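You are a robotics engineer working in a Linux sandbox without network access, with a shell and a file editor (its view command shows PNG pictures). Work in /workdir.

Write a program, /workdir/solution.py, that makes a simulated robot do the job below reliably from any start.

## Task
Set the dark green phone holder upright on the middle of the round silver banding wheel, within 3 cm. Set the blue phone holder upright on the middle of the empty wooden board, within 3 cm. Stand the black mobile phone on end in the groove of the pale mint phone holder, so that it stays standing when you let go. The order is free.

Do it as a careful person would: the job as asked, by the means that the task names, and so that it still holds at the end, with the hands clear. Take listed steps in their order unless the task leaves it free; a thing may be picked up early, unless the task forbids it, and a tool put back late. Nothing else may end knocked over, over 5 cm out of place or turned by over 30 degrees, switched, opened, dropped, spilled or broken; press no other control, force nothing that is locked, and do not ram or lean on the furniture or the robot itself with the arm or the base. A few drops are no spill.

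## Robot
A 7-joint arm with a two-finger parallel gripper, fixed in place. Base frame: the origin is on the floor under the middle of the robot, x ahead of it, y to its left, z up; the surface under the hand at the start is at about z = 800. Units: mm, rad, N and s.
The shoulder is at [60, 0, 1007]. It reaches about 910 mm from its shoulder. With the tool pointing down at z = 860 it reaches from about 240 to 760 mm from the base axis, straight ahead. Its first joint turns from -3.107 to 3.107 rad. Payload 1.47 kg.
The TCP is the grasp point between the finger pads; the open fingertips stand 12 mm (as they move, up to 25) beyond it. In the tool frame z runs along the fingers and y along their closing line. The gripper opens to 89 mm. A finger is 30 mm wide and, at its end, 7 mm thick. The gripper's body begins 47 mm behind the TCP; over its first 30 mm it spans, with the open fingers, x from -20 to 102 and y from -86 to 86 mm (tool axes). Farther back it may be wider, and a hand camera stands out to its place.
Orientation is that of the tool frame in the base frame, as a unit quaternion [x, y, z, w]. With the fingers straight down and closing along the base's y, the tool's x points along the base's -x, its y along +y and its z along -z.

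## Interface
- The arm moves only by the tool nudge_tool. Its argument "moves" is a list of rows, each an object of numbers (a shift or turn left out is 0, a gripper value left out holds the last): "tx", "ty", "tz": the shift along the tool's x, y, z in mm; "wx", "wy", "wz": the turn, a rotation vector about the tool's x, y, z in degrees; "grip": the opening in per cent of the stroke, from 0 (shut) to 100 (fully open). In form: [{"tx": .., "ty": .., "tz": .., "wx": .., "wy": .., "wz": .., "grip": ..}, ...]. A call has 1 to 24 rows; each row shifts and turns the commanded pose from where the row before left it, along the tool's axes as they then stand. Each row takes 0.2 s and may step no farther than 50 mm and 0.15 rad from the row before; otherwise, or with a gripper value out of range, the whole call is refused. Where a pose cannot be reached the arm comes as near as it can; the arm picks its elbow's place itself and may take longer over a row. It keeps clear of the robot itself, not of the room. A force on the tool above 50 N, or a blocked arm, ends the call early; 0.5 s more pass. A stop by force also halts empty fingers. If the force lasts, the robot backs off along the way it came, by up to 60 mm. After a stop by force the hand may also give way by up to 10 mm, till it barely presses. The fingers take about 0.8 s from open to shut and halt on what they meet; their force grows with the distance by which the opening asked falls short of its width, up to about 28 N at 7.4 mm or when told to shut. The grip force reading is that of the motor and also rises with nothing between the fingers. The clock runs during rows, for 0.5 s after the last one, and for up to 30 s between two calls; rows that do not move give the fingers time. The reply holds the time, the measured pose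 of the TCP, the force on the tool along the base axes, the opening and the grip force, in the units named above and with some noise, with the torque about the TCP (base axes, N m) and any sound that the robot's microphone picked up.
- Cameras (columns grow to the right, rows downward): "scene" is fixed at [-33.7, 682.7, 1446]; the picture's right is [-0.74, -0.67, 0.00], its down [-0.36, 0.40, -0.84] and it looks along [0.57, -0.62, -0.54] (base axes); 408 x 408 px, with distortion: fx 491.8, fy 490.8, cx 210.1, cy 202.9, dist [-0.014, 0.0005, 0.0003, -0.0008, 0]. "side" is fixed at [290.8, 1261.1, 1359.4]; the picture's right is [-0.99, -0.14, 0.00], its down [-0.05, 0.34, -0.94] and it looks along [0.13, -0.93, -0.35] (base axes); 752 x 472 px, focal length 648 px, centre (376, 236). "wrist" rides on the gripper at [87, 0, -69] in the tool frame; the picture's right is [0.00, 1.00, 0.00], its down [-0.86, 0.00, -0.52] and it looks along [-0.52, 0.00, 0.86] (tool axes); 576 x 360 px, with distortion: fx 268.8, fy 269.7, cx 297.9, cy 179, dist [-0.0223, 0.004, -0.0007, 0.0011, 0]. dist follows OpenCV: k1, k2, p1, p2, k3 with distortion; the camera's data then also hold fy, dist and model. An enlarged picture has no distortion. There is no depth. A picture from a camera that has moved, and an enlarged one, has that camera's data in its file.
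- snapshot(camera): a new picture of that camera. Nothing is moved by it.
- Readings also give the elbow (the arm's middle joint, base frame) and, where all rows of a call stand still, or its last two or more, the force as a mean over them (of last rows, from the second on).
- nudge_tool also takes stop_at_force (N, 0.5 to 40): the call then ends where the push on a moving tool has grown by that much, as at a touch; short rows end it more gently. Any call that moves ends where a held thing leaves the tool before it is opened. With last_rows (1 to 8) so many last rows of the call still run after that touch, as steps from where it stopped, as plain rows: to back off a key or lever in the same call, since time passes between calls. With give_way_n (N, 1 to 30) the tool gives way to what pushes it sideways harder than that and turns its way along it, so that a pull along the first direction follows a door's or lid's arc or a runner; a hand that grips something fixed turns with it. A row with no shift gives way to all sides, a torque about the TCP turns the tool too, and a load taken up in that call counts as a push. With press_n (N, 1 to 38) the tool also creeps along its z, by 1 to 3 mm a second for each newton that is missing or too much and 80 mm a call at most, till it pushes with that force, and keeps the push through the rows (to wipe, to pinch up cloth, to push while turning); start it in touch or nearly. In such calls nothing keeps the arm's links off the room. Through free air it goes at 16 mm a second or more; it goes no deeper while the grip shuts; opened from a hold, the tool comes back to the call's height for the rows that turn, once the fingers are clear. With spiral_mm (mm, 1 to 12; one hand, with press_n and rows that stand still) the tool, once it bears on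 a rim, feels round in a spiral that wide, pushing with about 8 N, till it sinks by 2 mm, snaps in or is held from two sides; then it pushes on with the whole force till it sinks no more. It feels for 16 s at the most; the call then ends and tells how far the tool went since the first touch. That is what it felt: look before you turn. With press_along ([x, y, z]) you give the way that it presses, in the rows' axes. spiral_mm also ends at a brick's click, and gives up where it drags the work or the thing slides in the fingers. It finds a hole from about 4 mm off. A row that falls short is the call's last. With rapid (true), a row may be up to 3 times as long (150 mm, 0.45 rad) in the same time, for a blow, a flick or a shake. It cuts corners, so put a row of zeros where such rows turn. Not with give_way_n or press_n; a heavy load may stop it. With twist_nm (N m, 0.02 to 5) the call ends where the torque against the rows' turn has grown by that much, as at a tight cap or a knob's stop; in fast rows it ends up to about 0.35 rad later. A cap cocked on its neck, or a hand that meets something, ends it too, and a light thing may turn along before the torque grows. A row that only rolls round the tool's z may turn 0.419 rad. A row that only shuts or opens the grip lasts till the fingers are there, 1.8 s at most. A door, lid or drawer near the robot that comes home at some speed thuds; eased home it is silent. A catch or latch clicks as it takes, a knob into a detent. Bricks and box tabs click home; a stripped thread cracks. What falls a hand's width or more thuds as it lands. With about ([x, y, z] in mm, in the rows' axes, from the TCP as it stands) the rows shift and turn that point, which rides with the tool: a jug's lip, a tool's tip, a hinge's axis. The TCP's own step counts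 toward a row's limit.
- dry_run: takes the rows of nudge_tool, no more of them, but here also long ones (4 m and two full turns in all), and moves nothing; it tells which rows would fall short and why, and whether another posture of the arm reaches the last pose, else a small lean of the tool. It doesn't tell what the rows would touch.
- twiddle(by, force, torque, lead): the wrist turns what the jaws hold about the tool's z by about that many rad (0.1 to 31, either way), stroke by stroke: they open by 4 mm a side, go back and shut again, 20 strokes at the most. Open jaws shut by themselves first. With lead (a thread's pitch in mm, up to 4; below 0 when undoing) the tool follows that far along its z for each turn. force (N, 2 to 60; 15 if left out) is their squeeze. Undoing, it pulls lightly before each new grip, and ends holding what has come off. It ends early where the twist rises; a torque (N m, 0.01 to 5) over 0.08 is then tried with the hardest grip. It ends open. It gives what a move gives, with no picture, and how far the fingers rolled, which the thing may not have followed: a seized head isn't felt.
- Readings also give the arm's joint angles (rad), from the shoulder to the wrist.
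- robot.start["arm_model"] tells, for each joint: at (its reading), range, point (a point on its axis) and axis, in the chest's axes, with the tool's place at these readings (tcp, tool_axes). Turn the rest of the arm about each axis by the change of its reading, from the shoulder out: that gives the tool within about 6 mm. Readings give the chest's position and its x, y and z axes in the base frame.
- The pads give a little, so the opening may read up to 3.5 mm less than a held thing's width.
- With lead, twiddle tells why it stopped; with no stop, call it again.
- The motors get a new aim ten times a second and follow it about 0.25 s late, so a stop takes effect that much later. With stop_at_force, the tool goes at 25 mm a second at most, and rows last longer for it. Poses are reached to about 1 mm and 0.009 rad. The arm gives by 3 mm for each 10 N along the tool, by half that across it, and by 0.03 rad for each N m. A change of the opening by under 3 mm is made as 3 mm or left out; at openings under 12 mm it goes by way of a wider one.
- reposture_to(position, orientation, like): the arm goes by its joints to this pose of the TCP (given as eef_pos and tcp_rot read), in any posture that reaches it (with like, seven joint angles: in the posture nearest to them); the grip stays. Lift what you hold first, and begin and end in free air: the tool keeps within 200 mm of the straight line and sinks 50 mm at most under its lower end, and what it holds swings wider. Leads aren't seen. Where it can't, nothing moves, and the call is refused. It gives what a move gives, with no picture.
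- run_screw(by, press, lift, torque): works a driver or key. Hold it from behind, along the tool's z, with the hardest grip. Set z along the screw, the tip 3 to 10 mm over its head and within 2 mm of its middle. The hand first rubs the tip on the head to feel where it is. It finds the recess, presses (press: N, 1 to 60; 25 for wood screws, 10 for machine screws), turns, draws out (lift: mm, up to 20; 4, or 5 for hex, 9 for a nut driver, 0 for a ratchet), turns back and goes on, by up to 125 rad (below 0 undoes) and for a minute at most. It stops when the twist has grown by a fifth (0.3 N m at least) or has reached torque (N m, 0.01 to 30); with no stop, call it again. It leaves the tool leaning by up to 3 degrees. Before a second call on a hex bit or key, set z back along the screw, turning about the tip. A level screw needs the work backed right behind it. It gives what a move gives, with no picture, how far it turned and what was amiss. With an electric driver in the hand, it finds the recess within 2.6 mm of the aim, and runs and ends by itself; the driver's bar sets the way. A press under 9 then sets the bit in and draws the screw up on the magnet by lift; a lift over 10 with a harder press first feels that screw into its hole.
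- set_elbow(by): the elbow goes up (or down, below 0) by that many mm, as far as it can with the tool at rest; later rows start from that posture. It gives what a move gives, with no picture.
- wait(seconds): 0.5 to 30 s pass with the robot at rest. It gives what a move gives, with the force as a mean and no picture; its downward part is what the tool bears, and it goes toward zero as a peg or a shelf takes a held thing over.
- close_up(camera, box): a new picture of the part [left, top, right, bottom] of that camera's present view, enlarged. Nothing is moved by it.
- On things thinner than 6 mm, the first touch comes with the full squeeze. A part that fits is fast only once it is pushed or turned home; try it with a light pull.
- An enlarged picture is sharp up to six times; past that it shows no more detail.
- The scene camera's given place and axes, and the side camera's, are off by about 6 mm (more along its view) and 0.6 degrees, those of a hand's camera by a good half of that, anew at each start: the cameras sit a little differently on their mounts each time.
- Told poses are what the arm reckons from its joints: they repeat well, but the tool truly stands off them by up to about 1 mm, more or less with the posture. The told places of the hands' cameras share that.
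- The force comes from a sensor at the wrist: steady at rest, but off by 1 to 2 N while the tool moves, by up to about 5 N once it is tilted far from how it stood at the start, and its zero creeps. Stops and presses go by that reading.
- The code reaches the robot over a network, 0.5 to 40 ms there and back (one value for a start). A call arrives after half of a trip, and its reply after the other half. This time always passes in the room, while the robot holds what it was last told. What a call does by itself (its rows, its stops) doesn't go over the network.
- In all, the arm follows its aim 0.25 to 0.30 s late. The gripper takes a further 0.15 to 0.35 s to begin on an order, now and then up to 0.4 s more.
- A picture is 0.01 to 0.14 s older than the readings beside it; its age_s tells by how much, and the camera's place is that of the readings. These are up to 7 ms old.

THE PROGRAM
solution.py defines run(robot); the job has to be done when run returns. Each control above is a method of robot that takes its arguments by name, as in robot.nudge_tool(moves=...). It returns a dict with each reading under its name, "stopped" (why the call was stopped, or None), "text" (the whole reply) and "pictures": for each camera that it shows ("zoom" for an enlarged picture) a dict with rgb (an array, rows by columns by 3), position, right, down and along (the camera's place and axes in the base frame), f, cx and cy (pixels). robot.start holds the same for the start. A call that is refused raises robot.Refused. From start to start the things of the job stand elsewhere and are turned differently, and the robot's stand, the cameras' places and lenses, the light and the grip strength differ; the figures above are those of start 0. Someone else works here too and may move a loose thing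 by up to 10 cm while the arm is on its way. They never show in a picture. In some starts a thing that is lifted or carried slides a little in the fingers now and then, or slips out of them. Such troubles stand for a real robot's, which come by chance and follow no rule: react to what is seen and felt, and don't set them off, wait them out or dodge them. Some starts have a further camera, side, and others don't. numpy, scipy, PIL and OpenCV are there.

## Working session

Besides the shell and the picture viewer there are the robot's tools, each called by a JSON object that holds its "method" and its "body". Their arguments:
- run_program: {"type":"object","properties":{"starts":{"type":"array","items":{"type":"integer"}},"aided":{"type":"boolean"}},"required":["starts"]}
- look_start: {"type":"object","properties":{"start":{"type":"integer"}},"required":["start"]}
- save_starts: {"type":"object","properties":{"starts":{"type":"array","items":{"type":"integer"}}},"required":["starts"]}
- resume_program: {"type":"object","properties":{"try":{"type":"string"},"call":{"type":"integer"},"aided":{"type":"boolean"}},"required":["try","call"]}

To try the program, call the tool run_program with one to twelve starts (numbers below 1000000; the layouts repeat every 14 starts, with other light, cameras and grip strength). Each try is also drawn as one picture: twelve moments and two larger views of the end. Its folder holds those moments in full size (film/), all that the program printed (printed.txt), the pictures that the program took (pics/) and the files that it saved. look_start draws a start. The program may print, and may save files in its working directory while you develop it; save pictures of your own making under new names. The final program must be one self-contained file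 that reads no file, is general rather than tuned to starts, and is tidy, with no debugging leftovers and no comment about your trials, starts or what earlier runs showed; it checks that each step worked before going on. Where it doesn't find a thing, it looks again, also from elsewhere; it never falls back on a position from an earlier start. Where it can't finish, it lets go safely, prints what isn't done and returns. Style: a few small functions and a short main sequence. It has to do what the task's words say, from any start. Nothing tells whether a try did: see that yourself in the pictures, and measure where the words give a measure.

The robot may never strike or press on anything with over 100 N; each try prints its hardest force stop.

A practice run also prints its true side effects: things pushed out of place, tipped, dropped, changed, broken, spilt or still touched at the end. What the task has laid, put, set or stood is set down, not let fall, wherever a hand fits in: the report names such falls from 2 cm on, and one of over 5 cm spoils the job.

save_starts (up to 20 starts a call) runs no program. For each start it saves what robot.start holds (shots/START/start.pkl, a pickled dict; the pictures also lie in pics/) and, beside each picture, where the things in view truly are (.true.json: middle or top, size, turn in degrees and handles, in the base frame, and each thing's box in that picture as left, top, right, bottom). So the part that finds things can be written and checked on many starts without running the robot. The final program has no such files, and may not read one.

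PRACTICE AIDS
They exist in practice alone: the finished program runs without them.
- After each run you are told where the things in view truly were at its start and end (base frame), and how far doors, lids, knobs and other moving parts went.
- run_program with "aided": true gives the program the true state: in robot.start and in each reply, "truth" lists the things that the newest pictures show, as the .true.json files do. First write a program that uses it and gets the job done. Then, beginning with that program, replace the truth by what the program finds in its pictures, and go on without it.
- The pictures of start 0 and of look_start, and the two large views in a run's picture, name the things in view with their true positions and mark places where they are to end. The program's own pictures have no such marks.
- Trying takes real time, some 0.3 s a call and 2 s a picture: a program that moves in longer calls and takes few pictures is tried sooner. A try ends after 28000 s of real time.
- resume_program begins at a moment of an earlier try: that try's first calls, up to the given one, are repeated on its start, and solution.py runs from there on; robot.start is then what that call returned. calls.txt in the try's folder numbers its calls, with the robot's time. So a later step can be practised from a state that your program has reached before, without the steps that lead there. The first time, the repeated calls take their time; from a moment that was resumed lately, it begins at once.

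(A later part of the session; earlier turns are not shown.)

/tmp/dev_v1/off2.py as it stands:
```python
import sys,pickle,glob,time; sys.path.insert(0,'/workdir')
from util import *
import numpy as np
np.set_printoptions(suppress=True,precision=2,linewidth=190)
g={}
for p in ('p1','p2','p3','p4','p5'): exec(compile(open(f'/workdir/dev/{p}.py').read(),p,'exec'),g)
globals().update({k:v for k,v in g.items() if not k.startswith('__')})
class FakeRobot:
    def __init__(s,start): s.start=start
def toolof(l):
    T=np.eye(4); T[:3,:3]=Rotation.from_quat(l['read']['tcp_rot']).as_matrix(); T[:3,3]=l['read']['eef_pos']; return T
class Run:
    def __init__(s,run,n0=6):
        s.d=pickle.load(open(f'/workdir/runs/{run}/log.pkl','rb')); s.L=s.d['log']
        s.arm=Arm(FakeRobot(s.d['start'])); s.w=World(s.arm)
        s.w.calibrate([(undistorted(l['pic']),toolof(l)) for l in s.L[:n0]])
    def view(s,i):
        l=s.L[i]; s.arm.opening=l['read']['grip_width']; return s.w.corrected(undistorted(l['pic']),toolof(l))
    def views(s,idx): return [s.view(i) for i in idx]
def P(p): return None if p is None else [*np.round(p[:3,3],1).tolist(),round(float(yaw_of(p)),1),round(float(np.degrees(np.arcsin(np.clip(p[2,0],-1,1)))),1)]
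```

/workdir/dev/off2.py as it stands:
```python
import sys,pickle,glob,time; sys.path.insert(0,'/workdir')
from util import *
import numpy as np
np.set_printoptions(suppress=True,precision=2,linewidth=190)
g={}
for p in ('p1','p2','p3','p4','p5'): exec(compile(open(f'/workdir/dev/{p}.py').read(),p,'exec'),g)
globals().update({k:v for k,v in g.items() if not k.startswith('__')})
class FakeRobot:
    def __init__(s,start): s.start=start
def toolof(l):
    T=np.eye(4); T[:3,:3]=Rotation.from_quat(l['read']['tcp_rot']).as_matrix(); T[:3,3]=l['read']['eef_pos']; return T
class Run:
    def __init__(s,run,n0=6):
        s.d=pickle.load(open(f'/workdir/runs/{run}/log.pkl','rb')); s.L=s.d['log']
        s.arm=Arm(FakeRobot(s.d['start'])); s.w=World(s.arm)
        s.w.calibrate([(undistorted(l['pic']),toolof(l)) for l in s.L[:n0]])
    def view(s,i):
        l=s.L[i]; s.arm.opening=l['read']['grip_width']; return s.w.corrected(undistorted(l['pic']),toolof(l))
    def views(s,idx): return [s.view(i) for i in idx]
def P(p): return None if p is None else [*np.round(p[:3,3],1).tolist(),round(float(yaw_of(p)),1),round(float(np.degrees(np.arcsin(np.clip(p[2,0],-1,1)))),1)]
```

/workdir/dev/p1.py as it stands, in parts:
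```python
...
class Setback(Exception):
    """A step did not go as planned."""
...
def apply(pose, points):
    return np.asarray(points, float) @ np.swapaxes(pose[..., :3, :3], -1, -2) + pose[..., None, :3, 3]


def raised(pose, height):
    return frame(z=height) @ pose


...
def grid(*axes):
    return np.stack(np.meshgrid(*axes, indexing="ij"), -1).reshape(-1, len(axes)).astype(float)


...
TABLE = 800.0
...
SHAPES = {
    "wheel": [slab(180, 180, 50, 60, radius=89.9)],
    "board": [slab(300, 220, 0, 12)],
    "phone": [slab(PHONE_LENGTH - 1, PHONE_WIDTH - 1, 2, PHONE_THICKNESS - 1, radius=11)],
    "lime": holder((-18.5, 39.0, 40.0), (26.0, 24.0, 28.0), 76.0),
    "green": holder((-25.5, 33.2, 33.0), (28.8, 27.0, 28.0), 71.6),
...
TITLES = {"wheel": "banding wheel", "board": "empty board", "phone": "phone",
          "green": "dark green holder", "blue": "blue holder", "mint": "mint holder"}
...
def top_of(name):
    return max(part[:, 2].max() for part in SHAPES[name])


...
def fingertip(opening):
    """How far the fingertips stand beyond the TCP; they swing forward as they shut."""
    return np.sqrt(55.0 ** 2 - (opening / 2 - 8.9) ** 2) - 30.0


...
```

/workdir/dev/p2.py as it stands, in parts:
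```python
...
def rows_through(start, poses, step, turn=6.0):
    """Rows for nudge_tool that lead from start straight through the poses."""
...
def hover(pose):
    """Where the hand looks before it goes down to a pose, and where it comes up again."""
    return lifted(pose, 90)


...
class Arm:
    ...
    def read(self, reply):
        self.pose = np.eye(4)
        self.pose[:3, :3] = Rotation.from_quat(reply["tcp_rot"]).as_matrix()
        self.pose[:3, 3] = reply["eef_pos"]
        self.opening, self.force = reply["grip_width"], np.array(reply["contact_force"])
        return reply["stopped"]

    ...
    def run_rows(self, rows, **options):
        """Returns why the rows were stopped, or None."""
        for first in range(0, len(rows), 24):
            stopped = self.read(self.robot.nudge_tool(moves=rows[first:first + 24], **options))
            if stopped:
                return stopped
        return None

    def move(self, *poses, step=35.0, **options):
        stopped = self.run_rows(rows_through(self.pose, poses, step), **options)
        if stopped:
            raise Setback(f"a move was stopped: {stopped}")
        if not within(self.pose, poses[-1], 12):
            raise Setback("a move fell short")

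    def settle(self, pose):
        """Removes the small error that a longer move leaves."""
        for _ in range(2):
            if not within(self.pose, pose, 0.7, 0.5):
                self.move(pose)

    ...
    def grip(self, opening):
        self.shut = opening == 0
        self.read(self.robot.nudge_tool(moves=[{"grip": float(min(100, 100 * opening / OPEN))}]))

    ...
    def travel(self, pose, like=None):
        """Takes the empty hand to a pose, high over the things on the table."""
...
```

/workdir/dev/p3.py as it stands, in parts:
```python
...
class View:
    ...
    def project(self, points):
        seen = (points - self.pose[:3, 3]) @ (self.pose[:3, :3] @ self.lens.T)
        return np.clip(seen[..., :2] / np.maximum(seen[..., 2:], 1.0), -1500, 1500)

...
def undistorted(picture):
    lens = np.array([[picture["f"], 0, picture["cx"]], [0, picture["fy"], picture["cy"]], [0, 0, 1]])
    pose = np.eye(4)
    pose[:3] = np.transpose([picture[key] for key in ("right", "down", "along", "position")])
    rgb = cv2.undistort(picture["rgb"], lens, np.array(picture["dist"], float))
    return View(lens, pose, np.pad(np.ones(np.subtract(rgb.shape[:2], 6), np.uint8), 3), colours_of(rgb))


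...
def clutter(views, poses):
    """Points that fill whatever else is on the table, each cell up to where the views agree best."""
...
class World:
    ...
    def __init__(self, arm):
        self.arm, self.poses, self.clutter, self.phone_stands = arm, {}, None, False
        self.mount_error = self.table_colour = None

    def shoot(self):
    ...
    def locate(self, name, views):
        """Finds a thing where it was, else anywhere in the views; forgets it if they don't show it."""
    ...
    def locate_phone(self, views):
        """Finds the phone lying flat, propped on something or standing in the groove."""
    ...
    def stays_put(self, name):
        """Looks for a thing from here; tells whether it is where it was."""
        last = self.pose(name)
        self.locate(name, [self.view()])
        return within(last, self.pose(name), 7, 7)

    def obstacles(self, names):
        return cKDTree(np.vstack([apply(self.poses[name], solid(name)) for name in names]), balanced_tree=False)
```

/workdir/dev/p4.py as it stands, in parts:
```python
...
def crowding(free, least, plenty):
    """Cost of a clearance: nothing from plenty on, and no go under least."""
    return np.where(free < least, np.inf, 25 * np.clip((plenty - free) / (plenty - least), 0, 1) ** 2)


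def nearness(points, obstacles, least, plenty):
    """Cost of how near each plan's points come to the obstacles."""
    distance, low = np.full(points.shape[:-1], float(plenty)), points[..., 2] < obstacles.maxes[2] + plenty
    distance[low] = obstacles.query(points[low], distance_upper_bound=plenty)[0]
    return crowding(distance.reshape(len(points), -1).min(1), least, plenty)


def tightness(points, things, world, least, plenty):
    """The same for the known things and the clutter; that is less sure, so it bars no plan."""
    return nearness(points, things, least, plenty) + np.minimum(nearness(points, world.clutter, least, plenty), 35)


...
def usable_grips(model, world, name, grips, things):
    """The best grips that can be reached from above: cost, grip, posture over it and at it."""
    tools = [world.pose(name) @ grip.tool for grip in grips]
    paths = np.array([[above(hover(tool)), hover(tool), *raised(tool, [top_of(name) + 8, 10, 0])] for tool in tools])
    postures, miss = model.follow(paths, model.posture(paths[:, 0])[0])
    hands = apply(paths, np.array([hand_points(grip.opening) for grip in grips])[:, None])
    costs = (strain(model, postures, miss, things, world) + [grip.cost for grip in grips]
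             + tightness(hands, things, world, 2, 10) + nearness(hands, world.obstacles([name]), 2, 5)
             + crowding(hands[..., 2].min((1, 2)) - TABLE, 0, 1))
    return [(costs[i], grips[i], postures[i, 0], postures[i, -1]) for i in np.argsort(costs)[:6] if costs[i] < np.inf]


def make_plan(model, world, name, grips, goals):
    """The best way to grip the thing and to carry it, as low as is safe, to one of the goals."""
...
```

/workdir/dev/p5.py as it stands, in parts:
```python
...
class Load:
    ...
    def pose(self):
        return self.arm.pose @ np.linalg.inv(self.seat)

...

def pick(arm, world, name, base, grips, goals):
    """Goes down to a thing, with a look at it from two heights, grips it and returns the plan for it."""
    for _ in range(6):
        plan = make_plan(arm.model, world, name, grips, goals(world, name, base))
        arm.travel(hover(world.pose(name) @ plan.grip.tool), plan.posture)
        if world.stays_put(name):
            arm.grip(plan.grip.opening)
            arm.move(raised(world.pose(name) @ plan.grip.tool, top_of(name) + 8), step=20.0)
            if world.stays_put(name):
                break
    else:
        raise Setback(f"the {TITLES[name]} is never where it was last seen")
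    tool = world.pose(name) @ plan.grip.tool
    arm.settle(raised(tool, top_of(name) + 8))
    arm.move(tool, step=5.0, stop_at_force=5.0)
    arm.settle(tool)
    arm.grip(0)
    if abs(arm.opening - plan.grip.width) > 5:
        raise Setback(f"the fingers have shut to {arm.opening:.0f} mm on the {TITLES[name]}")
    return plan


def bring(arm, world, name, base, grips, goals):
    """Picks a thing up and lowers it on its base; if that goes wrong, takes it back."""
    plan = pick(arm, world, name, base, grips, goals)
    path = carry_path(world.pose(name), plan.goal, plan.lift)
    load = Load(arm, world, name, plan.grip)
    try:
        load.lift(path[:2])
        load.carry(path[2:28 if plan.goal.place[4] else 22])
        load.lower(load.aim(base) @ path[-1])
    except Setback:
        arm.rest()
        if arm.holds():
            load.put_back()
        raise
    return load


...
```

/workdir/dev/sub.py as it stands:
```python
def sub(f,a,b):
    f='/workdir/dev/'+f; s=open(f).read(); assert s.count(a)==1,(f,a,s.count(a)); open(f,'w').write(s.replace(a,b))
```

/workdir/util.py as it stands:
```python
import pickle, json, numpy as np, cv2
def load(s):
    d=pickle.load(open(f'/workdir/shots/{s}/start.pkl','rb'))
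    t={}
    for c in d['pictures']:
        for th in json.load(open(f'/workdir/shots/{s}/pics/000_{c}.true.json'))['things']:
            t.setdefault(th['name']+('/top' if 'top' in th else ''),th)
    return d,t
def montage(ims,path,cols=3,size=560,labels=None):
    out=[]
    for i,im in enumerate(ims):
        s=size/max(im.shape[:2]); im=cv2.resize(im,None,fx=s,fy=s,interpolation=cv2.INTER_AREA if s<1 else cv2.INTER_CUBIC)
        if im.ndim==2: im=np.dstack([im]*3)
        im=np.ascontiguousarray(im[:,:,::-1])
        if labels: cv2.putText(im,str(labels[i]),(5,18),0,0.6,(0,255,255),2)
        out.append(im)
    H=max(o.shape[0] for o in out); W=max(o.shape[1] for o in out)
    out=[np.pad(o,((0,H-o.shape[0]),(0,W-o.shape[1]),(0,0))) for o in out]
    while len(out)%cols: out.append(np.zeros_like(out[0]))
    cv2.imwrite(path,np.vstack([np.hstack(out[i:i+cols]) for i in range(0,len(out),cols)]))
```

View /workdir/runs/017_start264/film.png

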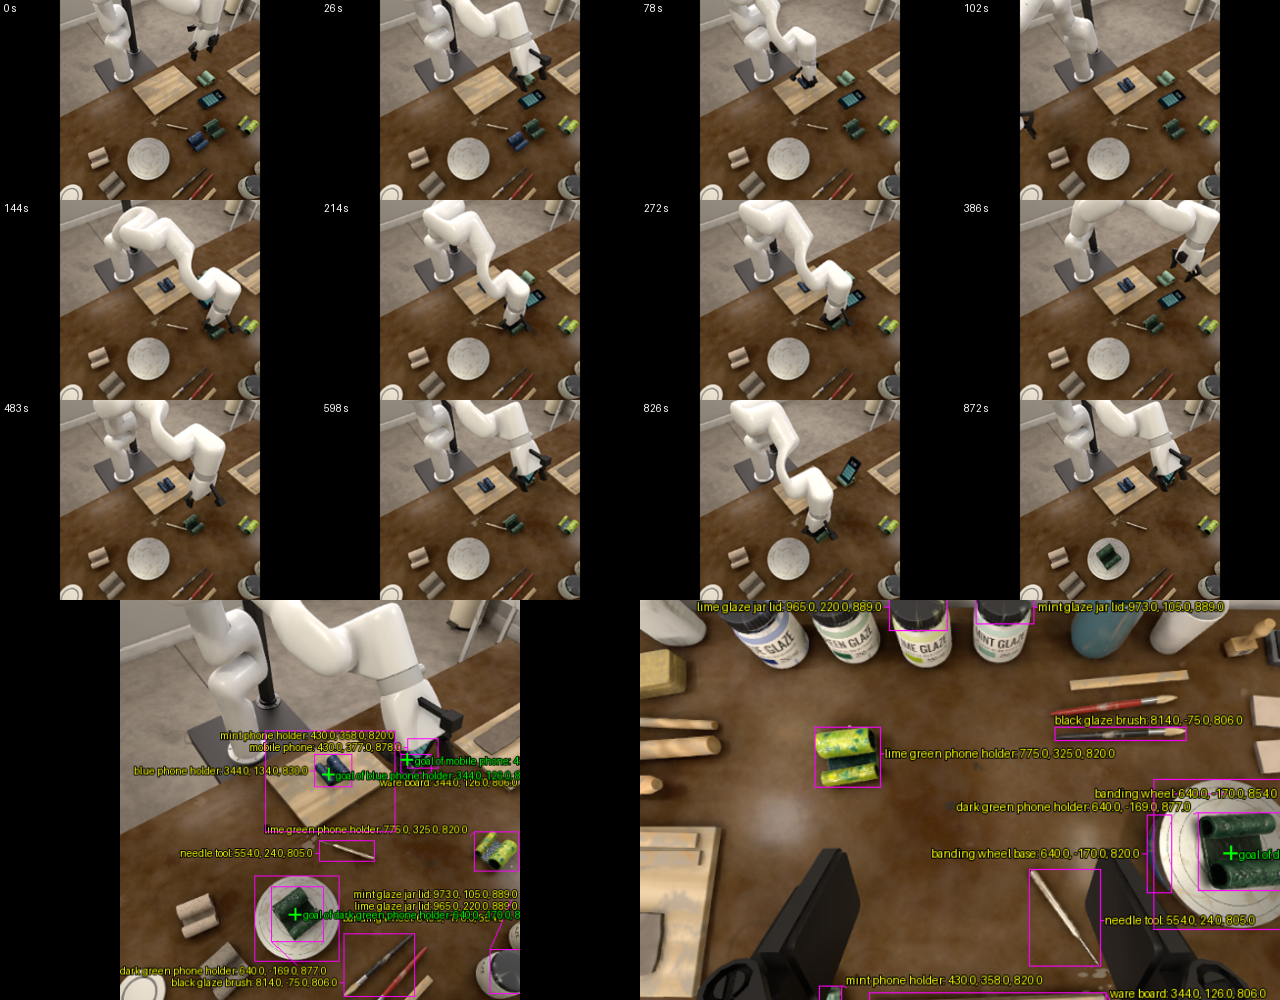

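```bash
cd /workdir; cat dev/show.py; python3 - <<'E'
import pickle,numpy as np
d=pickle.load(open('runs/017_start264/log.pkl','rb'))
for i,l in enumerate(d['log']):
    if l['n'] in (135,139,177,189,327,339,520,527): print(i,l['n'])
for c in d['calls']:
    if 139<=c['n']<=146 or 177<=c['n']<=192 or 327<=c['n']<=340 or 520<=c['n']<=527 or 226<=c['n']<=231:
        r=c['rep']; kw=c['kw']
        print(c['n'],c['name'],len(kw.get('moves',[])),{k:v for k,v in kw.items() if k not in('moves',)},r.get('eef_pos'),r.get('contact_force'),r.get('ft_torque'),r.get('grip_width'),(r.get('stopped') or '')[:50])
E
```

```text
import sys,pickle; sys.path.insert(0,'/workdir')
from util import *
d=pickle.load(open(f'runs/{sys.argv[1]}/log.pkl','rb'))
L=d['log']; idx=[int(a) for a in sys.argv[2:]]
montage([L[i]['pic']['rgb'] for i in idx],'/tmp/m.png',cols=3,size=576,labels=[f"{i}:{L[i]['n']}" for i in idx])
print(len(L))
35 135
36 139
46 177
47 189
83 327
84 339
134 520
135 527
139 snapshot 0 {'camera': 'wrist'} None None None None 
140 nudge_tool 1 {} [602.2, 105.9, 861.5] [-0.1, 0.1, 0.0] [-0.01, -0.01, 0.01] 88.7 
141 nudge_tool 1 {} [602.2, 107.8, 861.8] [-0.2, 0.1, -0.3] [-0.01, -0.03, 0.0] 88.7 
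142 nudge_tool 9 {'stop_at_force': 5.0} [602.6, 106.5, 823.1] [-0.2, 0.4, 0.8] [-0.07, 0.01, 0.0] 88.7 stopped in row 9: the force on the tool changed by
143 wait 0 {'seconds': 0.5} [602.6, 106.4, 823.2] [-0.3, 0.3, 0.5] [-0.06, -0.02, 0.01] 88.7 
144 nudge_tool 9 {} [602.9, 105.3, 1030.0] [0.2, 0.2, -0.5] [-0.02, 0.03, 0.0] 88.7 
145 nudge_tool 1 {} [603.0, 105.3, 1030.0] [0.0, 0.2, -0.1] [-0.02, 0.0, 0.01] 88.7 
146 reposture_to 0 {'position': [427.770419579163, 219.45157274928656, 1120.0], 'like': [0.3194444573645954, -0.36693846496578, -0.10743879844973979, 2.149729486996669, 0.7143431486252307, 1.256775325503743, -1.5434246579988287], 'orientation': [0.6621934206189801, 0.6580822793751794, 0.25419223841270605, -0.25261411914626014]} [428.3, 220.0, 1120.0] [1.7, -0.3, -2.1] [0.23, 0.19, 0.16] 88.7 
177 snapshot 0 {'camera': 'wrist'} None None None None 
178 nudge_tool 9 {'stop_at_force': 5.0} [602.6, 107.0, 823.0] [-1.0, -0.2, 3.8] [-0.14, 0.05, -0.07] 88.7 
179 nudge_tool 1 {} [603.1, 105.9, 822.2] [-1.4, -1.1, 6.9] [-0.37, -0.03, -0.05] 89.3 
180 nudge_tool 1 {} [602.6, 105.7, 822.4] [-0.3, -1.6, 8.1] [-0.44, -0.12, -0.01] 89.3 
181 nudge_tool 1 {} [603.4, 108.2, 828.2] [-3.5, 0.2, 18.0] [-0.79, -0.1, -0.13] 73.2 
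182 nudge_tool 7 {} [598.2, 104.6, 874.8] [-0.3, 0.1, -1.5] [-0.01, -0.02, 0.0] 73.2 
183 wait 0 {'seconds': 0.5} [598.3, 104.6, 874.5] [-0.4, 0.1, -1.4] [-0.01, -0.04, 0.0] 73.2 
184 nudge_tool 1 {} [602.4, 105.9, 874.1] [0.0, 0.6, -1.1] [-0.09, 0.03, 0.0] 73.2 
185 nudge_tool 1 {} [601.7, 107.5, 875.2] [-0.1, -0.1, -1.2] [0.02, 0.0, -0.01] 73.2 
186 nudge_tool 15 {'stop_at_force': 5.0} [601.2, 107.1, 831.3] [-0.1, 0.4, -1.0] [-0.06, 0.01, 0.0] 73.2 
187 nudge_tool 21 {'stop_at_force': 3.0} [601.2, 106.9, 828.9] [0.0, 0.4, -0.9] [-0.06, 0.02, 0.01] 73.2 stopped in row 4: the force on the tool changed by
188 wait 0 {'seconds': 0.5} [601.2, 106.9, 828.8] [0.0, 0.3, -1.0] [-0.04, 0.02, 0.0] 73.2 
189 snapshot 0 {'camera': 'wrist'} None None None None 
190 wait 0 {'seconds': 0.5} [601.2, 106.9, 828.8] [-0.1, 0.2, -0.9] [-0.03, 0.01, 0.01] 73.2 
191 nudge_tool 24 {'stop_at_force': 3.0} [601.4, 106.9, 828.8] [-0.4, 0.3, 0.5] [-0.11, -0.03, 0.0] 73.2 stopped in row 3: the force on the tool changed by
192 nudge_tool 1 {} [601.4, 106.8, 828.8] [-0.4, 0.3, -0.2] [-0.04, -0.06, 0.0] 86.8 
226 snapshot 0 {'camera': 'wrist'} None None None None 
227 nudge_tool 4 {'stop_at_force': 5.0} [552.6, 283.0, 815.3] [-0.5, 0.6, 1.8] [-0.07, -0.05, 0.01] 86.8 
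228 nudge_tool 1 {} [552.0, 284.7, 819.0] [-1.8, 1.3, 7.2] [-0.31, -0.2, -0.08] 76.9 
229 nudge_tool 8 {} [552.5, 282.0, 855.2] [-0.6, 0.6, 0.0] [-0.09, -0.08, 0.01] 40.0 stopped in row 6: the held thing left the tool; th
230 wait 0 {'seconds': 0.5} [552.5, 281.9, 855.3] [-0.5, 0.1, 0.4] [-0.01, -0.07, 0.01] 0.0 
231 wait 0 {'seconds': 0.5} [552.5, 281.9, 855.3] [-0.6, 0.5, 0.5] [-0.07, -0.08, 0.01] 0.0 
327 snapshot 0 {'camera': 'wrist'} None None None None 
328 nudge_tool 9 {'stop_at_force': 5.0} [601.2, 107.8, 822.9] [-1.4, 0.1, 3.2] [-0.17, -0.09, -0.03] 88.7 
329 nudge_tool 1 {} [601.1, 107.2, 822.5] [-1.1, -0.1, 4.8] [-0.36, -0.1, -0.03] 89.3 
330 nudge_tool 1 {} [601.0, 106.7, 822.1] [-0.5, -1.2, 6.1] [-0.34, -0.11, -0.01] 89.3 
331 nudge_tool 1 {} [603.6, 109.9, 828.0] [-3.1, 1.3, 15.6] [-0.64, -0.21, -0.08] 73.2 
332 nudge_tool 7 {} [596.7, 104.9, 875.3] [-0.4, 0.0, -1.9] [0.01, -0.03, -0.01] 73.2 
333 wait 0 {'seconds': 0.5} [597.0, 104.7, 875.3] [-0.5, 0.0, -1.8] [0.01, -0.05, -0.01] 73.2 
334 nudge_tool 1 {} [601.1, 107.1, 875.2] [-0.6, 0.3, -1.7] [-0.03, -0.08, 0.0] 73.2 
335 nudge_tool 1 {} [599.7, 108.2, 875.7] [-0.5, 0.3, -1.6] [-0.03, -0.06, 0.0] 73.2 
336 nudge_tool 15 {'stop_at_force': 5.0} [599.8, 107.7, 829.8] [-0.8, 0.0, -1.6] [0.01, -0.1, 0.0] 73.2 
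337 nudge_tool 21 {'stop_at_force': 3.0} [600.4, 107.8, 828.4] [-0.7, 0.4, -0.2] [-0.11, -0.16, -0.01] 73.2 stopped in row 5: the force on the tool changed by
338 wait 0 {'seconds': 0.5} [600.4, 107.8, 828.4] [-0.5, 0.0, -0.3] [-0.04, -0.12, 0.0] 73.2 
339 snapshot 0 {'camera': 'wrist'} None None None None 
340 wait 0 {'seconds': 0.5} [600.4, 107.8, 828.4] [-0.9, 0.3, -0.3] [-0.1, -0.17, -0.01] 73.2 
520 snapshot 0 {'camera': 'wrist'} None None None None 
521 nudge_tool 9 {'stop_at_force': 5.0} [599.0, 108.7, 823.4] [-1.4, 0.1, 3.8] [-0.26, -0.11, -0.02] 87.7 
522 nudge_tool 1 {} [600.1, 107.7, 822.3] [-1.7, -1.3, 6.2] [-0.37, -0.1, -0.06] 88.0 
523 nudge_tool 1 {} [599.9, 107.9, 822.3] [-1.9, -2.1, 8.0] [-0.44, -0.2, -0.09] 88.3 
524 nudge_tool 1 {} [601.0, 111.1, 828.3] [-4.6, 0.8, 16.2] [-0.69, -0.29, -0.11] 73.2 
525 nudge_tool 7 {} [595.8, 105.8, 875.4] [-0.8, 0.4, -2.1] [-0.05, -0.09, -0.01] 73.2 
526 wait 0 {'seconds': 0.5} [596.3, 105.7, 874.7] [-0.4, 0.3, -1.9] [-0.05, -0.03, -0.01] 73.2 
527 snapshot 0 {'camera': 'wrist'} None None None None 
```

```bash
cd /workdir; python3 dev/show.py 017_start264 35 36 47 135
```

```text
149
```

View /tmp/m.png

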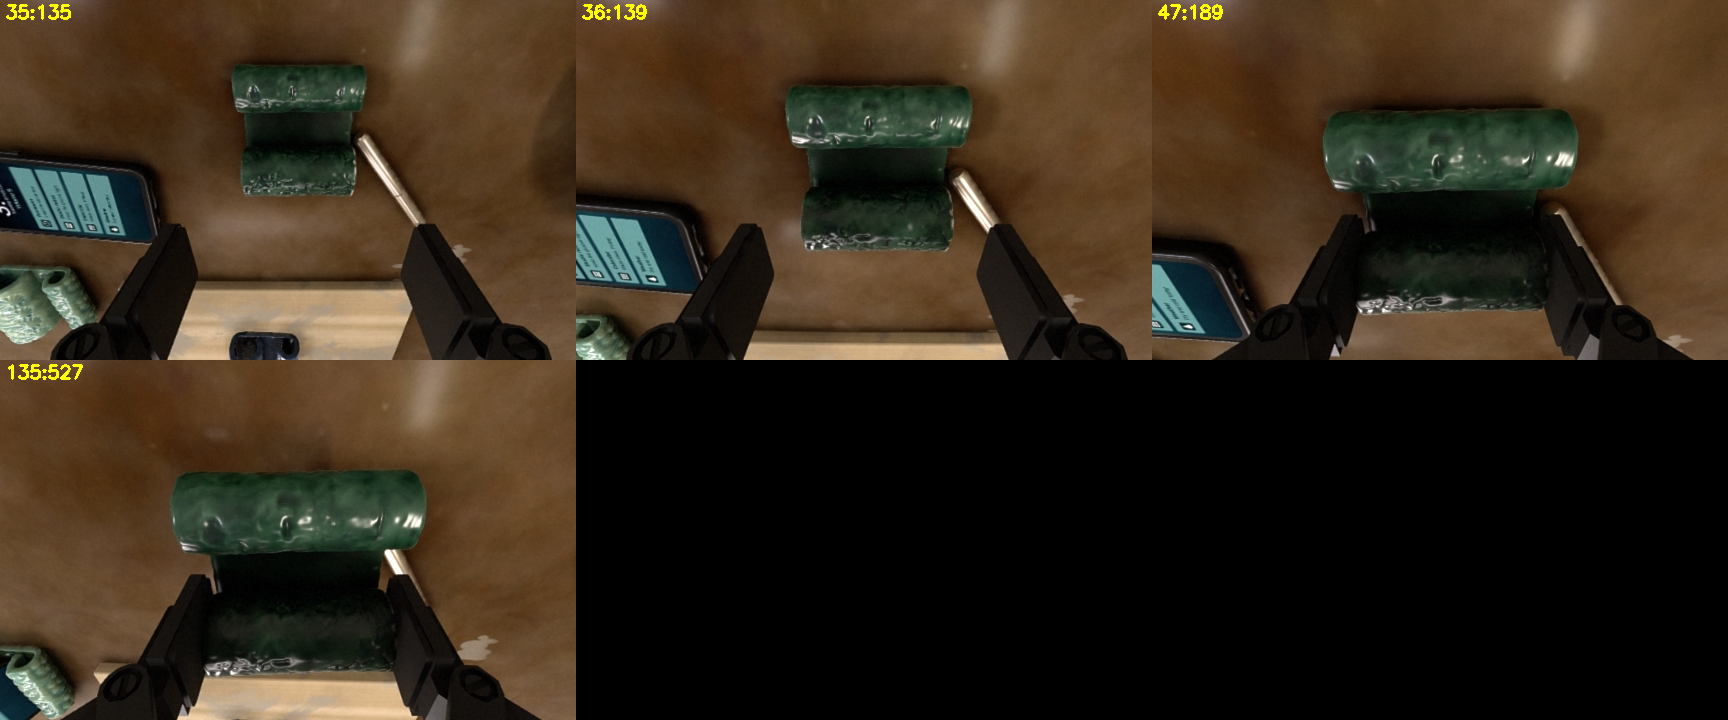

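```bash
cd /workdir; cat > /tmp/t1.py <<'E'
exec(open('/workdir/dev/off2.py').read())
R=Run('017_start264',7)
idx=[i for i,l in enumerate(R.L) if 104<=l['n']<=131]; print(idx)
V=R.views(idx); w=R.w
for name in SHAPES:
    if name=='phone': w.locate_phone(V)
    else: w.locate(name,V)
C=clutter(V,w.poses); w.clutter=cKDTree(C)
near=C[np.hypot(C[:,0]-570,C[:,1]-30)<110]
print(len(near)); print(near[:60])
import matplotlib; matplotlib.use('Agg')
E
python3 /tmp/t1.py 2>&1 | tail -70
python3 - <<'E'
import pickle,glob,numpy as np
for f in sorted(glob.glob('/workdir/runs/017_*/log.pkl')):
    d=pickle.load(open(f,'rb')); C=d['calls']; out=[]
    for a,c in zip(C,C[1:]):
        m=c['kw'].get('moves')
        if m and len(m)==1 and m[0].get('grip')==0:
            out.append((c['rep']['grip_width'],a['rep']['contact_force'][2],c['rep']['contact_force'][2],round(c['rep']['eef_pos'][2]-a['rep']['eef_pos'][2],1)))
    print(f.split('/')[-2],out)
E
```

```text
[27, 28, 29, 30, 31, 32, 33, 34]
31
[[496. -48. 810.]
 [500. -48. 810.]
 [492. -44. 810.]
 [496. -44. 810.]
 [500. -44. 810.]
 [544.   8. 810.]
 [548.   8. 810.]
 [548.  12. 810.]
 [552.  12. 810.]
 [552.  16. 810.]
 [556.  16. 810.]
 [556.  20. 810.]
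 [560.  20. 810.]
 [564.  20. 810.]
 [560.  24. 810.]
 [564.  24. 810.]
 [568.  24. 810.]
 [564.  28. 810.]
 [568.  28. 810.]
 [572.  28. 810.]
 [568.  32. 810.]
 [572.  32. 810.]
 [576.  32. 810.]
 [572.  36. 810.]
 [576.  36. 810.]
 [580.  36. 810.]
 [580.  40. 810.]
 [584.  40. 810.]
 [584.  44. 810.]
 [588.  44. 810.]
 [592.  48. 810.]]
Traceback (most recent call last):
  File "/tmp/t1.py", line 11, in <module>
    import matplotlib; matplotlib.use('Agg')
    ^^^^^^^^^^^^^^^^^
ModuleNotFoundError: No module named 'matplotlib'
017_start216 [(73.2, -0.1, 0.4, 0.0), (76.0, -0.2, -0.2, 0.1), (77.1, -0.2, 0.8, 0.0)]
017_start222 [(73.9, 0.1, 0.8, 0.3), (73.6, 0.7, 0.3, 0.3), (76.9, 0.2, 6.8, 3.4)]
017_start227 [(73.9, 0.0, -0.1, 0.1), (73.6, 0.4, 0.2, -0.2), (76.9, 0.1, 5.2, 4.3)]
017_start231 [(73.2, 0.3, 0.4, 0.2), (74.3, 0.2, 1.7, 0.3), (76.9, 0.4, 7.2, 3.3), (77.1, 0.2, 6.8, 3.4), (77.6, 0.1, 0.3, 0.3)]
017_start243 [(73.2, 0.0, 0.0, 0.1), (74.1, -0.2, -0.1, 0.1), (77.2, 0.1, 5.3, 3.8)]
017_start245 [(73.2, -0.1, 0.2, 0.3), (74.4, -0.2, -0.3, 0.0), (74.4, -0.3, -0.3, 0.0), (77.2, -0.4, 6.2, 4.1)]
017_start248 [(73.2, 0.2, 0.1, 0.2), (73.5, 0.2, 1.7, 0.4), (73.5, 0.2, 0.3, 0.2), (34.8, 1.1, 0.0, -1.8), (76.8, 0.4, 7.3, 4.0)]
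017_start25 [(73.2, -0.1, 0.0, 0.2), (74.4, -0.4, 1.4, 1.2), (77.2, 0.2, 4.1, 3.3), (76.8, 0.0, 4.4, 3.3)]
017_start251 [(73.3, 0.3, 0.4, 0.1), (74.1, 0.1, 0.1, -0.3), (77.2, 1.2, 7.5, 4.0)]
017_start257 [(73.2, 0.3, 3.2, 0.2), (74.4, 0.1, 0.5, 0.6), (76.8, 0.5, 5.8, 3.9)]
017_start264 [(74.1, 0.0, 0.6, -0.1), (73.5, 0.0, -0.1, 0.3), (73.2, 8.1, 18.0, 5.8), (76.9, 1.8, 7.2, 3.7), (77.2, 0.3, 6.4, 4.2), (73.2, 6.1, 15.6, 5.9), (73.2, 8.0, 16.2, 6.0)]
017_start274 [(73.3, 0.2, 1.1, -0.3), (74.0, 0.4, 0.3, 0.3), (76.9, -0.2, 6.8, 4.2), (77.2, 0.3, -0.1, -0.1)]
```

```bash
cd /workdir/dev; python3 - <<'E'
from sub import sub
sub('p4.py',"crowding(hands[..., 2].min((1, 2)) - TABLE, 0, 1))","crowding(hands[..., 2].min((1, 2)) - TABLE, 2, 3))")
sub('p4.py','''    """The same for the known things and the clutter; that is less sure, so it bars no plan."""
    return nearness(points, things, least, plenty) + np.minimum(nearness(points, world.clutter, least, plenty), 35)
''','''    """The same for the known things and for what else was seen or felt; that is less sure, so it bars no plan."""
    unsure = [np.minimum(nearness(points, other, least, plenty), 35) for other in [world.clutter, *world.felt]]
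    return nearness(points, things, least, plenty) + sum(unsure)
''')
sub('p3.py','''        self.arm, self.poses, self.clutter, self.phone_stands = arm, {}, None, False
        self.mount_error = self.table_colour = None
''','''        self.arm, self.poses, self.felt, self.phone_stands = arm, {}, [], False
        self.clutter = self.mount_error = self.table_colour = None
''')
sub('p3.py','''    def obstacles(self, names):''','''    def note_touch(self):
        """Takes note that something unseen is in the way of the fingertips."""
        half = self.arm.opening / 2
        tips = grid(np.arange(-16, 17, 2), [-half - 7, -half, half, half + 7], [fingertip(self.arm.opening)])
        self.felt.append(cKDTree(apply(self.arm.pose, tips)))

    def obstacles(self, names):''')
sub('p5.py','''def pick(arm, world, name, base, grips, goals):
    """Goes down to a thing, with a look at it from two heights, grips it and returns the plan for it."""
    for _ in range(6):
        plan = make_plan(arm.model, world, name, grips, goals(world, name, base))
        arm.travel(hover(world.pose(name) @ plan.grip.tool), plan.posture)
        if world.stays_put(name):
            arm.grip(plan.grip.opening)
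            arm.move(raised(world.pose(name) @ plan.grip.tool, top_of(name) + 8), step=20.0)
            if world.stays_put(name):
                break
    else:
        raise Setback(f"the {TITLES[name]} is never where it was last seen")
    tool = world.pose(name) @ plan.grip.tool
    arm.settle(raised(tool, top_of(name) + 8))
    arm.move(tool, step=5.0, stop_at_force=5.0)
    arm.settle(tool)
    arm.grip(0)
    if abs(arm.opening - plan.grip.width) > 5:
        raise Setback(f"the fingers have shut to {arm.opening:.0f} mm on the {TITLES[name]}")
    return plan
''','''def approach(arm, world, name, base, grips, goals):
    """Goes to just above a thing, with a look at it from two heights, and returns the plan for it."""
    for _ in range(6):
        plan = make_plan(arm.model, world, name, grips, goals(world, name, base))
        arm.travel(hover(world.pose(name) @ plan.grip.tool), plan.posture)
        if world.stays_put(name):
            arm.grip(plan.grip.opening)
            arm.move(raised(world.pose(name) @ plan.grip.tool, top_of(name) + 8), step=20.0)
            if world.stays_put(name):
                return plan
    raise Setback(f"the {TITLES[name]} is never where it was last seen")


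def take(arm, world, name, grip):
    """Goes down around a thing by feel and shuts the fingers on it."""
    tool, unloaded = world.pose(name) @ grip.tool, arm.force[2]
    arm.settle(raised(tool, top_of(name) + 8))
    stopped = arm.run_rows(rows_through(arm.pose, [tool], 5.0), stop_at_force=5.0)
    if not stopped:
        arm.settle(tool)
    if stopped or arm.force[2] > unloaded + 4:
        world.note_touch()
        raise Setback(f"a finger has met something beside the {TITLES[name]}")
    arm.grip(0)
    if abs(arm.opening - grip.width) > 5:
        world.note_touch()
        raise Setback(f"the fingers have shut to {arm.opening:.0f} mm on the {TITLES[name]}")
''')
sub('p5.py','''    plan = pick(arm, world, name, base, grips, goals)
''','''    plan = approach(arm, world, name, base, grips, goals)
    take(arm, world, name, plan.grip)
''')
E
cd /workdir; cat > /tmp/t2.py <<'E'
import pickle,glob,numpy as np,os
rows=[]
for f in sorted(glob.glob('/workdir/runs/*/log.pkl')):
    run=f.split('/')[-2]
    if not os.path.exists(f.replace('log.pkl','events.txt')): continue
    pr=open(f.replace('log.pkl','printed.txt')).read() if os.path.exists(f.replace('log.pkl','printed.txt')) else ''
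    if 'dropping' in pr: continue
    d=pickle.load(open(f,'rb')); C=d['calls']; g=None
    for c in C:
        m=c['kw'].get('moves'); r=c['rep']
        if m and len(m)==1 and m[0].get('grip')==0: g=r
        if 'left the tool' in (r.get('stopped') or '') and g:
            print(run,'width',g['grip_width'],'after %.1f s'%(r['clock']-g['clock']),'from',g['eef_pos'],'at',r['eef_pos'],'dist %.0f'%np.hypot(*(np.array(r['eef_pos'])-g['eef_pos'])[:2]))
E
python3 /tmp/t2.py
```

```text
006_start0 width 77.2 after 1.5 s from [554.7, 337.5, 820.8] at [555.2, 336.5, 864.8] dist 1
007_start12 width 76.8 after 1.7 s from [552.2, 283.9, 820.1] at [552.1, 283.8, 858.0] dist 0
007_start5 width 77.2 after 7.8 s from [609.5, 334.1, 820.5] at [531.9, 343.5, 884.7] dist 78
007_start5 width 77.2 after 10.4 s from [609.5, 334.1, 820.5] at [532.1, 343.6, 892.2] dist 78
007_start8 width 73.2 after 2.9 s from [695.8, 61.0, 820.8] at [695.2, 61.1, 910.2] dist 1
008_start17 width 77.1 after 27.4 s from [636.2, 241.9, 821.7] at [480.5, 346.9, 881.2] dist 188
008_start20 width 73.2 after 5.4 s from [671.4, 223.3, 821.1] at [661.3, 118.0, 895.0] dist 106
008_start21 width 73.6 after 1.6 s from [685.5, 47.2, 821.0] at [685.5, 47.2, 877.8] dist 0
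008_start21 width 74.0 after 4.8 s from [829.4, 134.9, 824.9] at [728.1, 86.3, 864.0] dist 112
008_start22 width 74.2 after 4.9 s from [615.5, 388.2, 820.4] at [507.7, 275.6, 858.1] dist 156
008_start24 width 74.2 after 8.5 s from [723.9, 288.0, 824.6] at [594.2, 108.6, 868.1] dist 221
008_start24 width 77.2 after 2.8 s from [601.7, 83.4, 820.7] at [602.3, 83.3, 885.9] dist 1
008_start25 width 73.2 after 1.9 s from [588.9, 422.5, 820.7] at [589.1, 421.8, 868.0] dist 1
008_start25 width 74.4 after 2.0 s from [912.0, 192.8, 825.9] at [912.9, 194.0, 859.4] dist 1
008_start25 width 76.8 after 5.5 s from [746.8, 123.0, 821.6] at [700.4, 170.2, 887.1] dist 66
010_start0 width 77.2 after 2.4 s from [554.0, 337.5, 820.2] at [554.6, 336.6, 886.7] dist 1
017_start231 width 76.9 after 2.1 s from [597.7, 286.7, 818.4] at [597.1, 287.7, 876.7] dist 1
017_start231 width 77.1 after 10.8 s from [600.3, 288.3, 818.6] at [426.0, 414.9, 880.1] dist 215
017_start245 width 74.4 after 1.7 s from [823.8, 210.9, 826.7] at [824.1, 210.1, 861.2] dist 1
017_start248 width 73.2 after 4.9 s from [641.0, -54.1, 820.4] at [642.4, -123.5, 892.2] dist 69
017_start25 width 77.2 after 2.0 s from [747.3, 124.1, 818.3] at [746.4, 124.0, 868.4] dist 1
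017_start264 width 73.5 after 5.9 s from [677.6, 176.3, 821.2] at [660.7, 55.8, 900.2] dist 122
017_start264 width 76.9 after 1.6 s from [552.0, 284.7, 819.0] at [552.5, 282.0, 855.2] dist 3
017_start274 width 76.9 after 12.3 s from [598.4, 196.2, 819.1] at [442.2, 401.9, 884.3] dist 258
```

```bash
cd /workdir; grep -l "dropping" runs/*/printed.txt | while read f; do echo $f $(grep -E "dropping|Not done|Done" $f | tr '\n' ' ' | cut -c1-200); done; ls runs/010_start1 runs/010_start1/film | head -40
```

```text
runs/010_start1/printed.txt dropping at 20 [480.1, 425.8, 881.1, 90.3, 14.6] Not done: the phone is not on the mint holder.
runs/010_start2/printed.txt dropping at 21 [429.7, 470.4, 898.2, 89.7, 28.4] Done: both holders are in place and the phone stands in the groove.
runs/010_start4/printed.txt dropping at 23 [431.0, 345.3, 928.0, 89.2, 57.0] Not done: the phone is not on the mint holder.
runs/010_start5/printed.txt dropping at 25 [428.9, 310.9, 942.5, 87.5, 86.0] Done: both holders are in place and the phone stands in the groove.
runs/010_start6/printed.txt dropping at 15 [454.7, 435.1, 861.6, 83.4, 0.6] Not done: the phone is not on the mint holder.
runs/011_start1/printed.txt dropping at 20 [480.2, 426.4, 880.6, 90.0, 14.1] Not done: the phone is not on the mint holder.
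runs/011_start10/printed.txt dropping at 12 [673.4, -269.8, 879.0, -112.8, 6.8] Not done: the dark green holder is not on the banding wheel.
runs/011_start12/printed.txt dropping at 14 [652.4, -83.2, 884.4, -3.2, -2.0] Not done: the dark green holder is not on the banding wheel.
runs/011_start13/printed.txt dropping at 13 [646.8, -265.5, 886.3, -142.5, 4.8] Not done: the dark green holder is not on the banding wheel.
runs/011_start19/printed.txt dropping at 10 [665.7, -130.1, 891.2, 113.7, -0.8] Not done: the dark green holder is not on the banding wheel.
runs/011_start2/printed.txt dropping at 21 [429.6, 471.4, 899.0, 90.0, 28.5] Not done: the phone is not on the mint holder.
runs/011_start4/printed.txt dropping at 23 [430.8, 345.9, 927.2, 90.5, 58.1] Done: both holders are in place and the phone stands in the groove.
runs/011_start6/printed.txt dropping at 15 [454.3, 434.4, 861.5, 83.9, -0.2] Not done: the phone is not on the mint holder.
runs/016_start1/printed.txt dropping at 20 [479.2, 426.4, 880.4, 90.1, 13.9] Done: both holders are in place and the phone stands in the groove.
runs/016_start13/printed.txt dropping at 24 [431.2, 181.9, 937.2, 89.1, 72.2] Done: both holders are in place and the phone stands in the groove.
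runs/016_start2/printed.txt dropping at 21 [428.1, 471.7, 899.1, 90.0, 28.8] Done: both holders are in place and the phone stands in the groove.
runs/016_start4/printed.txt dropping at 13 [475.2, 369.0, 862.2, 24.7, 0.3] Not done: the phone is not on the mint holder.
runs/016_start6/printed.txt dropping at 15 [455.1, 436.2, 861.8, 84.3, -0.3] Done: both holders are in place and the phone stands in the groove.
runs/016_start9/printed.txt dropping at 22 [431.1, 408.6, 913.9, 90.3, 42.9] Done: both holders are in place and the phone stands in the groove.
runs/010_start1:
calls.txt
events.txt
film
film.png
log.pkl
pics
printed.txt
solution.py

runs/010_start1/film:
00_0s.png
01_11s.png
02_17s.png
03_39s.png
04_45s.png
05_55s.png
06_60s.png
07_73s.png
08_78s.png
09_90s.png
10_96s.png
11_103s.png
```

```bash
cd /workdir; cat > /tmp/t3.py <<'E'
exec(open('/workdir/dev/off2.py').read())
ims=[];labs=[]
for run in ('011_start10','011_start12','011_start13','011_start19'):
    d=pickle.load(open(f'/workdir/runs/{run}/log.pkl','rb')); L=d['log']
    print(run,len(L)); print(''.join(l for l in open(f'/workdir/runs/{run}/events.txt') if 'green' in l or 'SETB' in l)[-900:])
    last=L[-11:]
    t=None
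    for l in L[::-1]:
        for th in (l['truth'] or []):
            if th['name'].startswith('dark green'): t=th;break
        if t: break
    print(t)
    p=np.array(t['middle'])
    sc=[]
    for l in last:
        v=undistorted(l['pic']); px=v.project(p[None])[0]
        if 70<px[0]<506 and 60<px[1]<300: sc.append((np.linalg.norm(v.pose[:3,3]-p),l,px))
    sc.sort(key=lambda s:s[0])
    for _,l,px in sc[:2]:
        x,y=int(px[0]),int(px[1]); ims.append(cv2.resize(l['pic']['rgb'][max(0,y-60):y+60,max(0,x-70):x+70],(420,360),interpolation=cv2.INTER_CUBIC)); labs.append(run)
montage(ims,'/tmp/m.png',cols=4,size=420,labels=labs)
E
python3 /tmp/t3.py
```

```text
011_start10 20
23 24.7 locate green 7 [735.2, -75.8, 800.0, -113.0, 0.0] 0.7
23 24.7 plan green at [-16.0, 0.0, 21.0] head 0 tilt 0 turn 0 lift 66 cpu 1.9
27 39.5 locate green 1 [735.1, -77.8, 800.0, -113.2, 0.0] 0.77
31 42.5 locate green 1 [735.5, -77.7, 800.0, -112.9, 0.0] 0.73
36 49.9 check green [736.3, -77.1, 865.5, -112.8, 2.5] slide [-1.9, 0.9] 2.1 0.79 73.6 27.6 Fz -1.1
39 53.4 check green [697.6, -193.2, 876.0, -112.9, -0.0] slide [-2.0, 1.3] 2.0 0.82 73.6 27.9 Fz -1.1
42 56.4 check green [673.4, -269.8, 879.0, -112.8, 6.8] slide [-1.8, 6.9] 8.8 0.81 73.6 27.7 Fz -1.3
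44 58.9 SETBACK dropped
72 90.8 locate green 8 [692.4, -264.6, 800.0, -20.0, 0.0] 0.59

{'name': 'dark green phone holder', 'centre': [688.0, -259.0, 840.0], 'size': [85.0, 74.0, 34.0], 'yaw': -115.0, 'tilt': 55, 'foot_top_z': [795.0, 885.0]}Traceback (most recent call last):
  File "/tmp/t3.py", line 13, in <module>
    p=np.array(t['middle'])
               ~^^^^^^^^^^
KeyError: 'middle'
```

View /tmp/m.png

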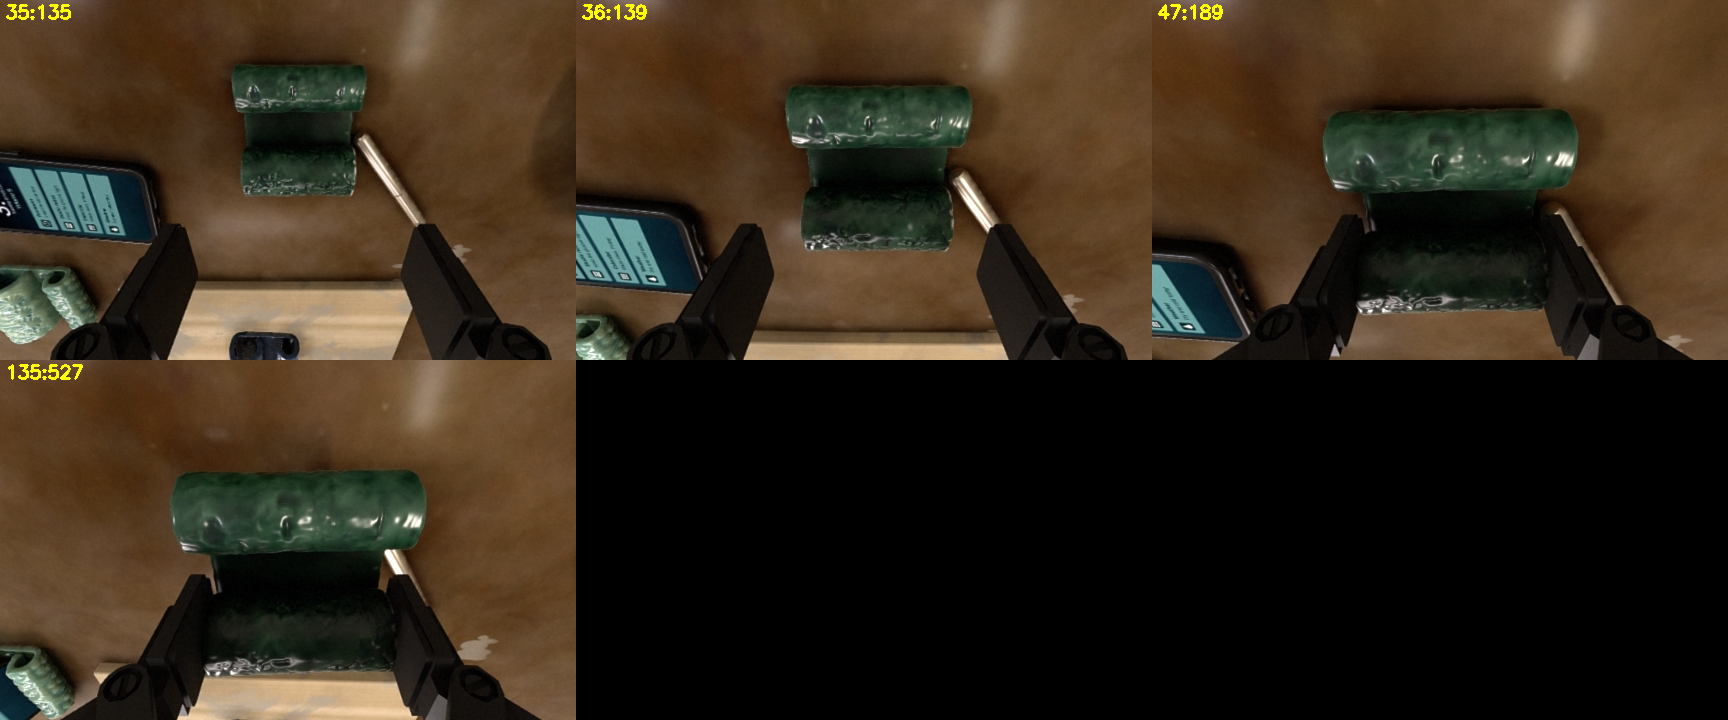

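```bash
cd /workdir; sed -i "s/t\['middle'\]/t['centre']/; s/; print(''.join(l for l in open.*//" /tmp/t3.py; python3 /tmp/t3.py
```

```text
011_start10 20
{'name': 'dark green phone holder', 'centre': [688.0, -259.0, 840.0], 'size': [85.0, 74.0, 34.0], 'yaw': -115.0, 'tilt': 55, 'foot_top_z': [795.0, 885.0]}
011_start12 26
{'name': 'dark green phone holder', 'centre': [671.0, 8.0, 826.0], 'size': [85.0, 74.0, 34.0], 'yaw': -6.0, 'tilt': 159, 'foot_top_z': [793.0, 860.0]}
011_start13 26
{'name': 'dark green phone holder', 'centre': [721.0, -189.0, 814.0], 'size': [85.0, 74.0, 34.0], 'yaw': 60.0, 'tilt': 174, 'foot_top_z': [792.0, 836.0]}
011_start19 24
{'name': 'dark green phone holder', 'centre': [727.0, -122.0, 837.0], 'size': [85.0, 74.0, 34.0], 'yaw': 162.0, 'tilt': 90, 'foot_top_z': [800.0, 874.0]}
```

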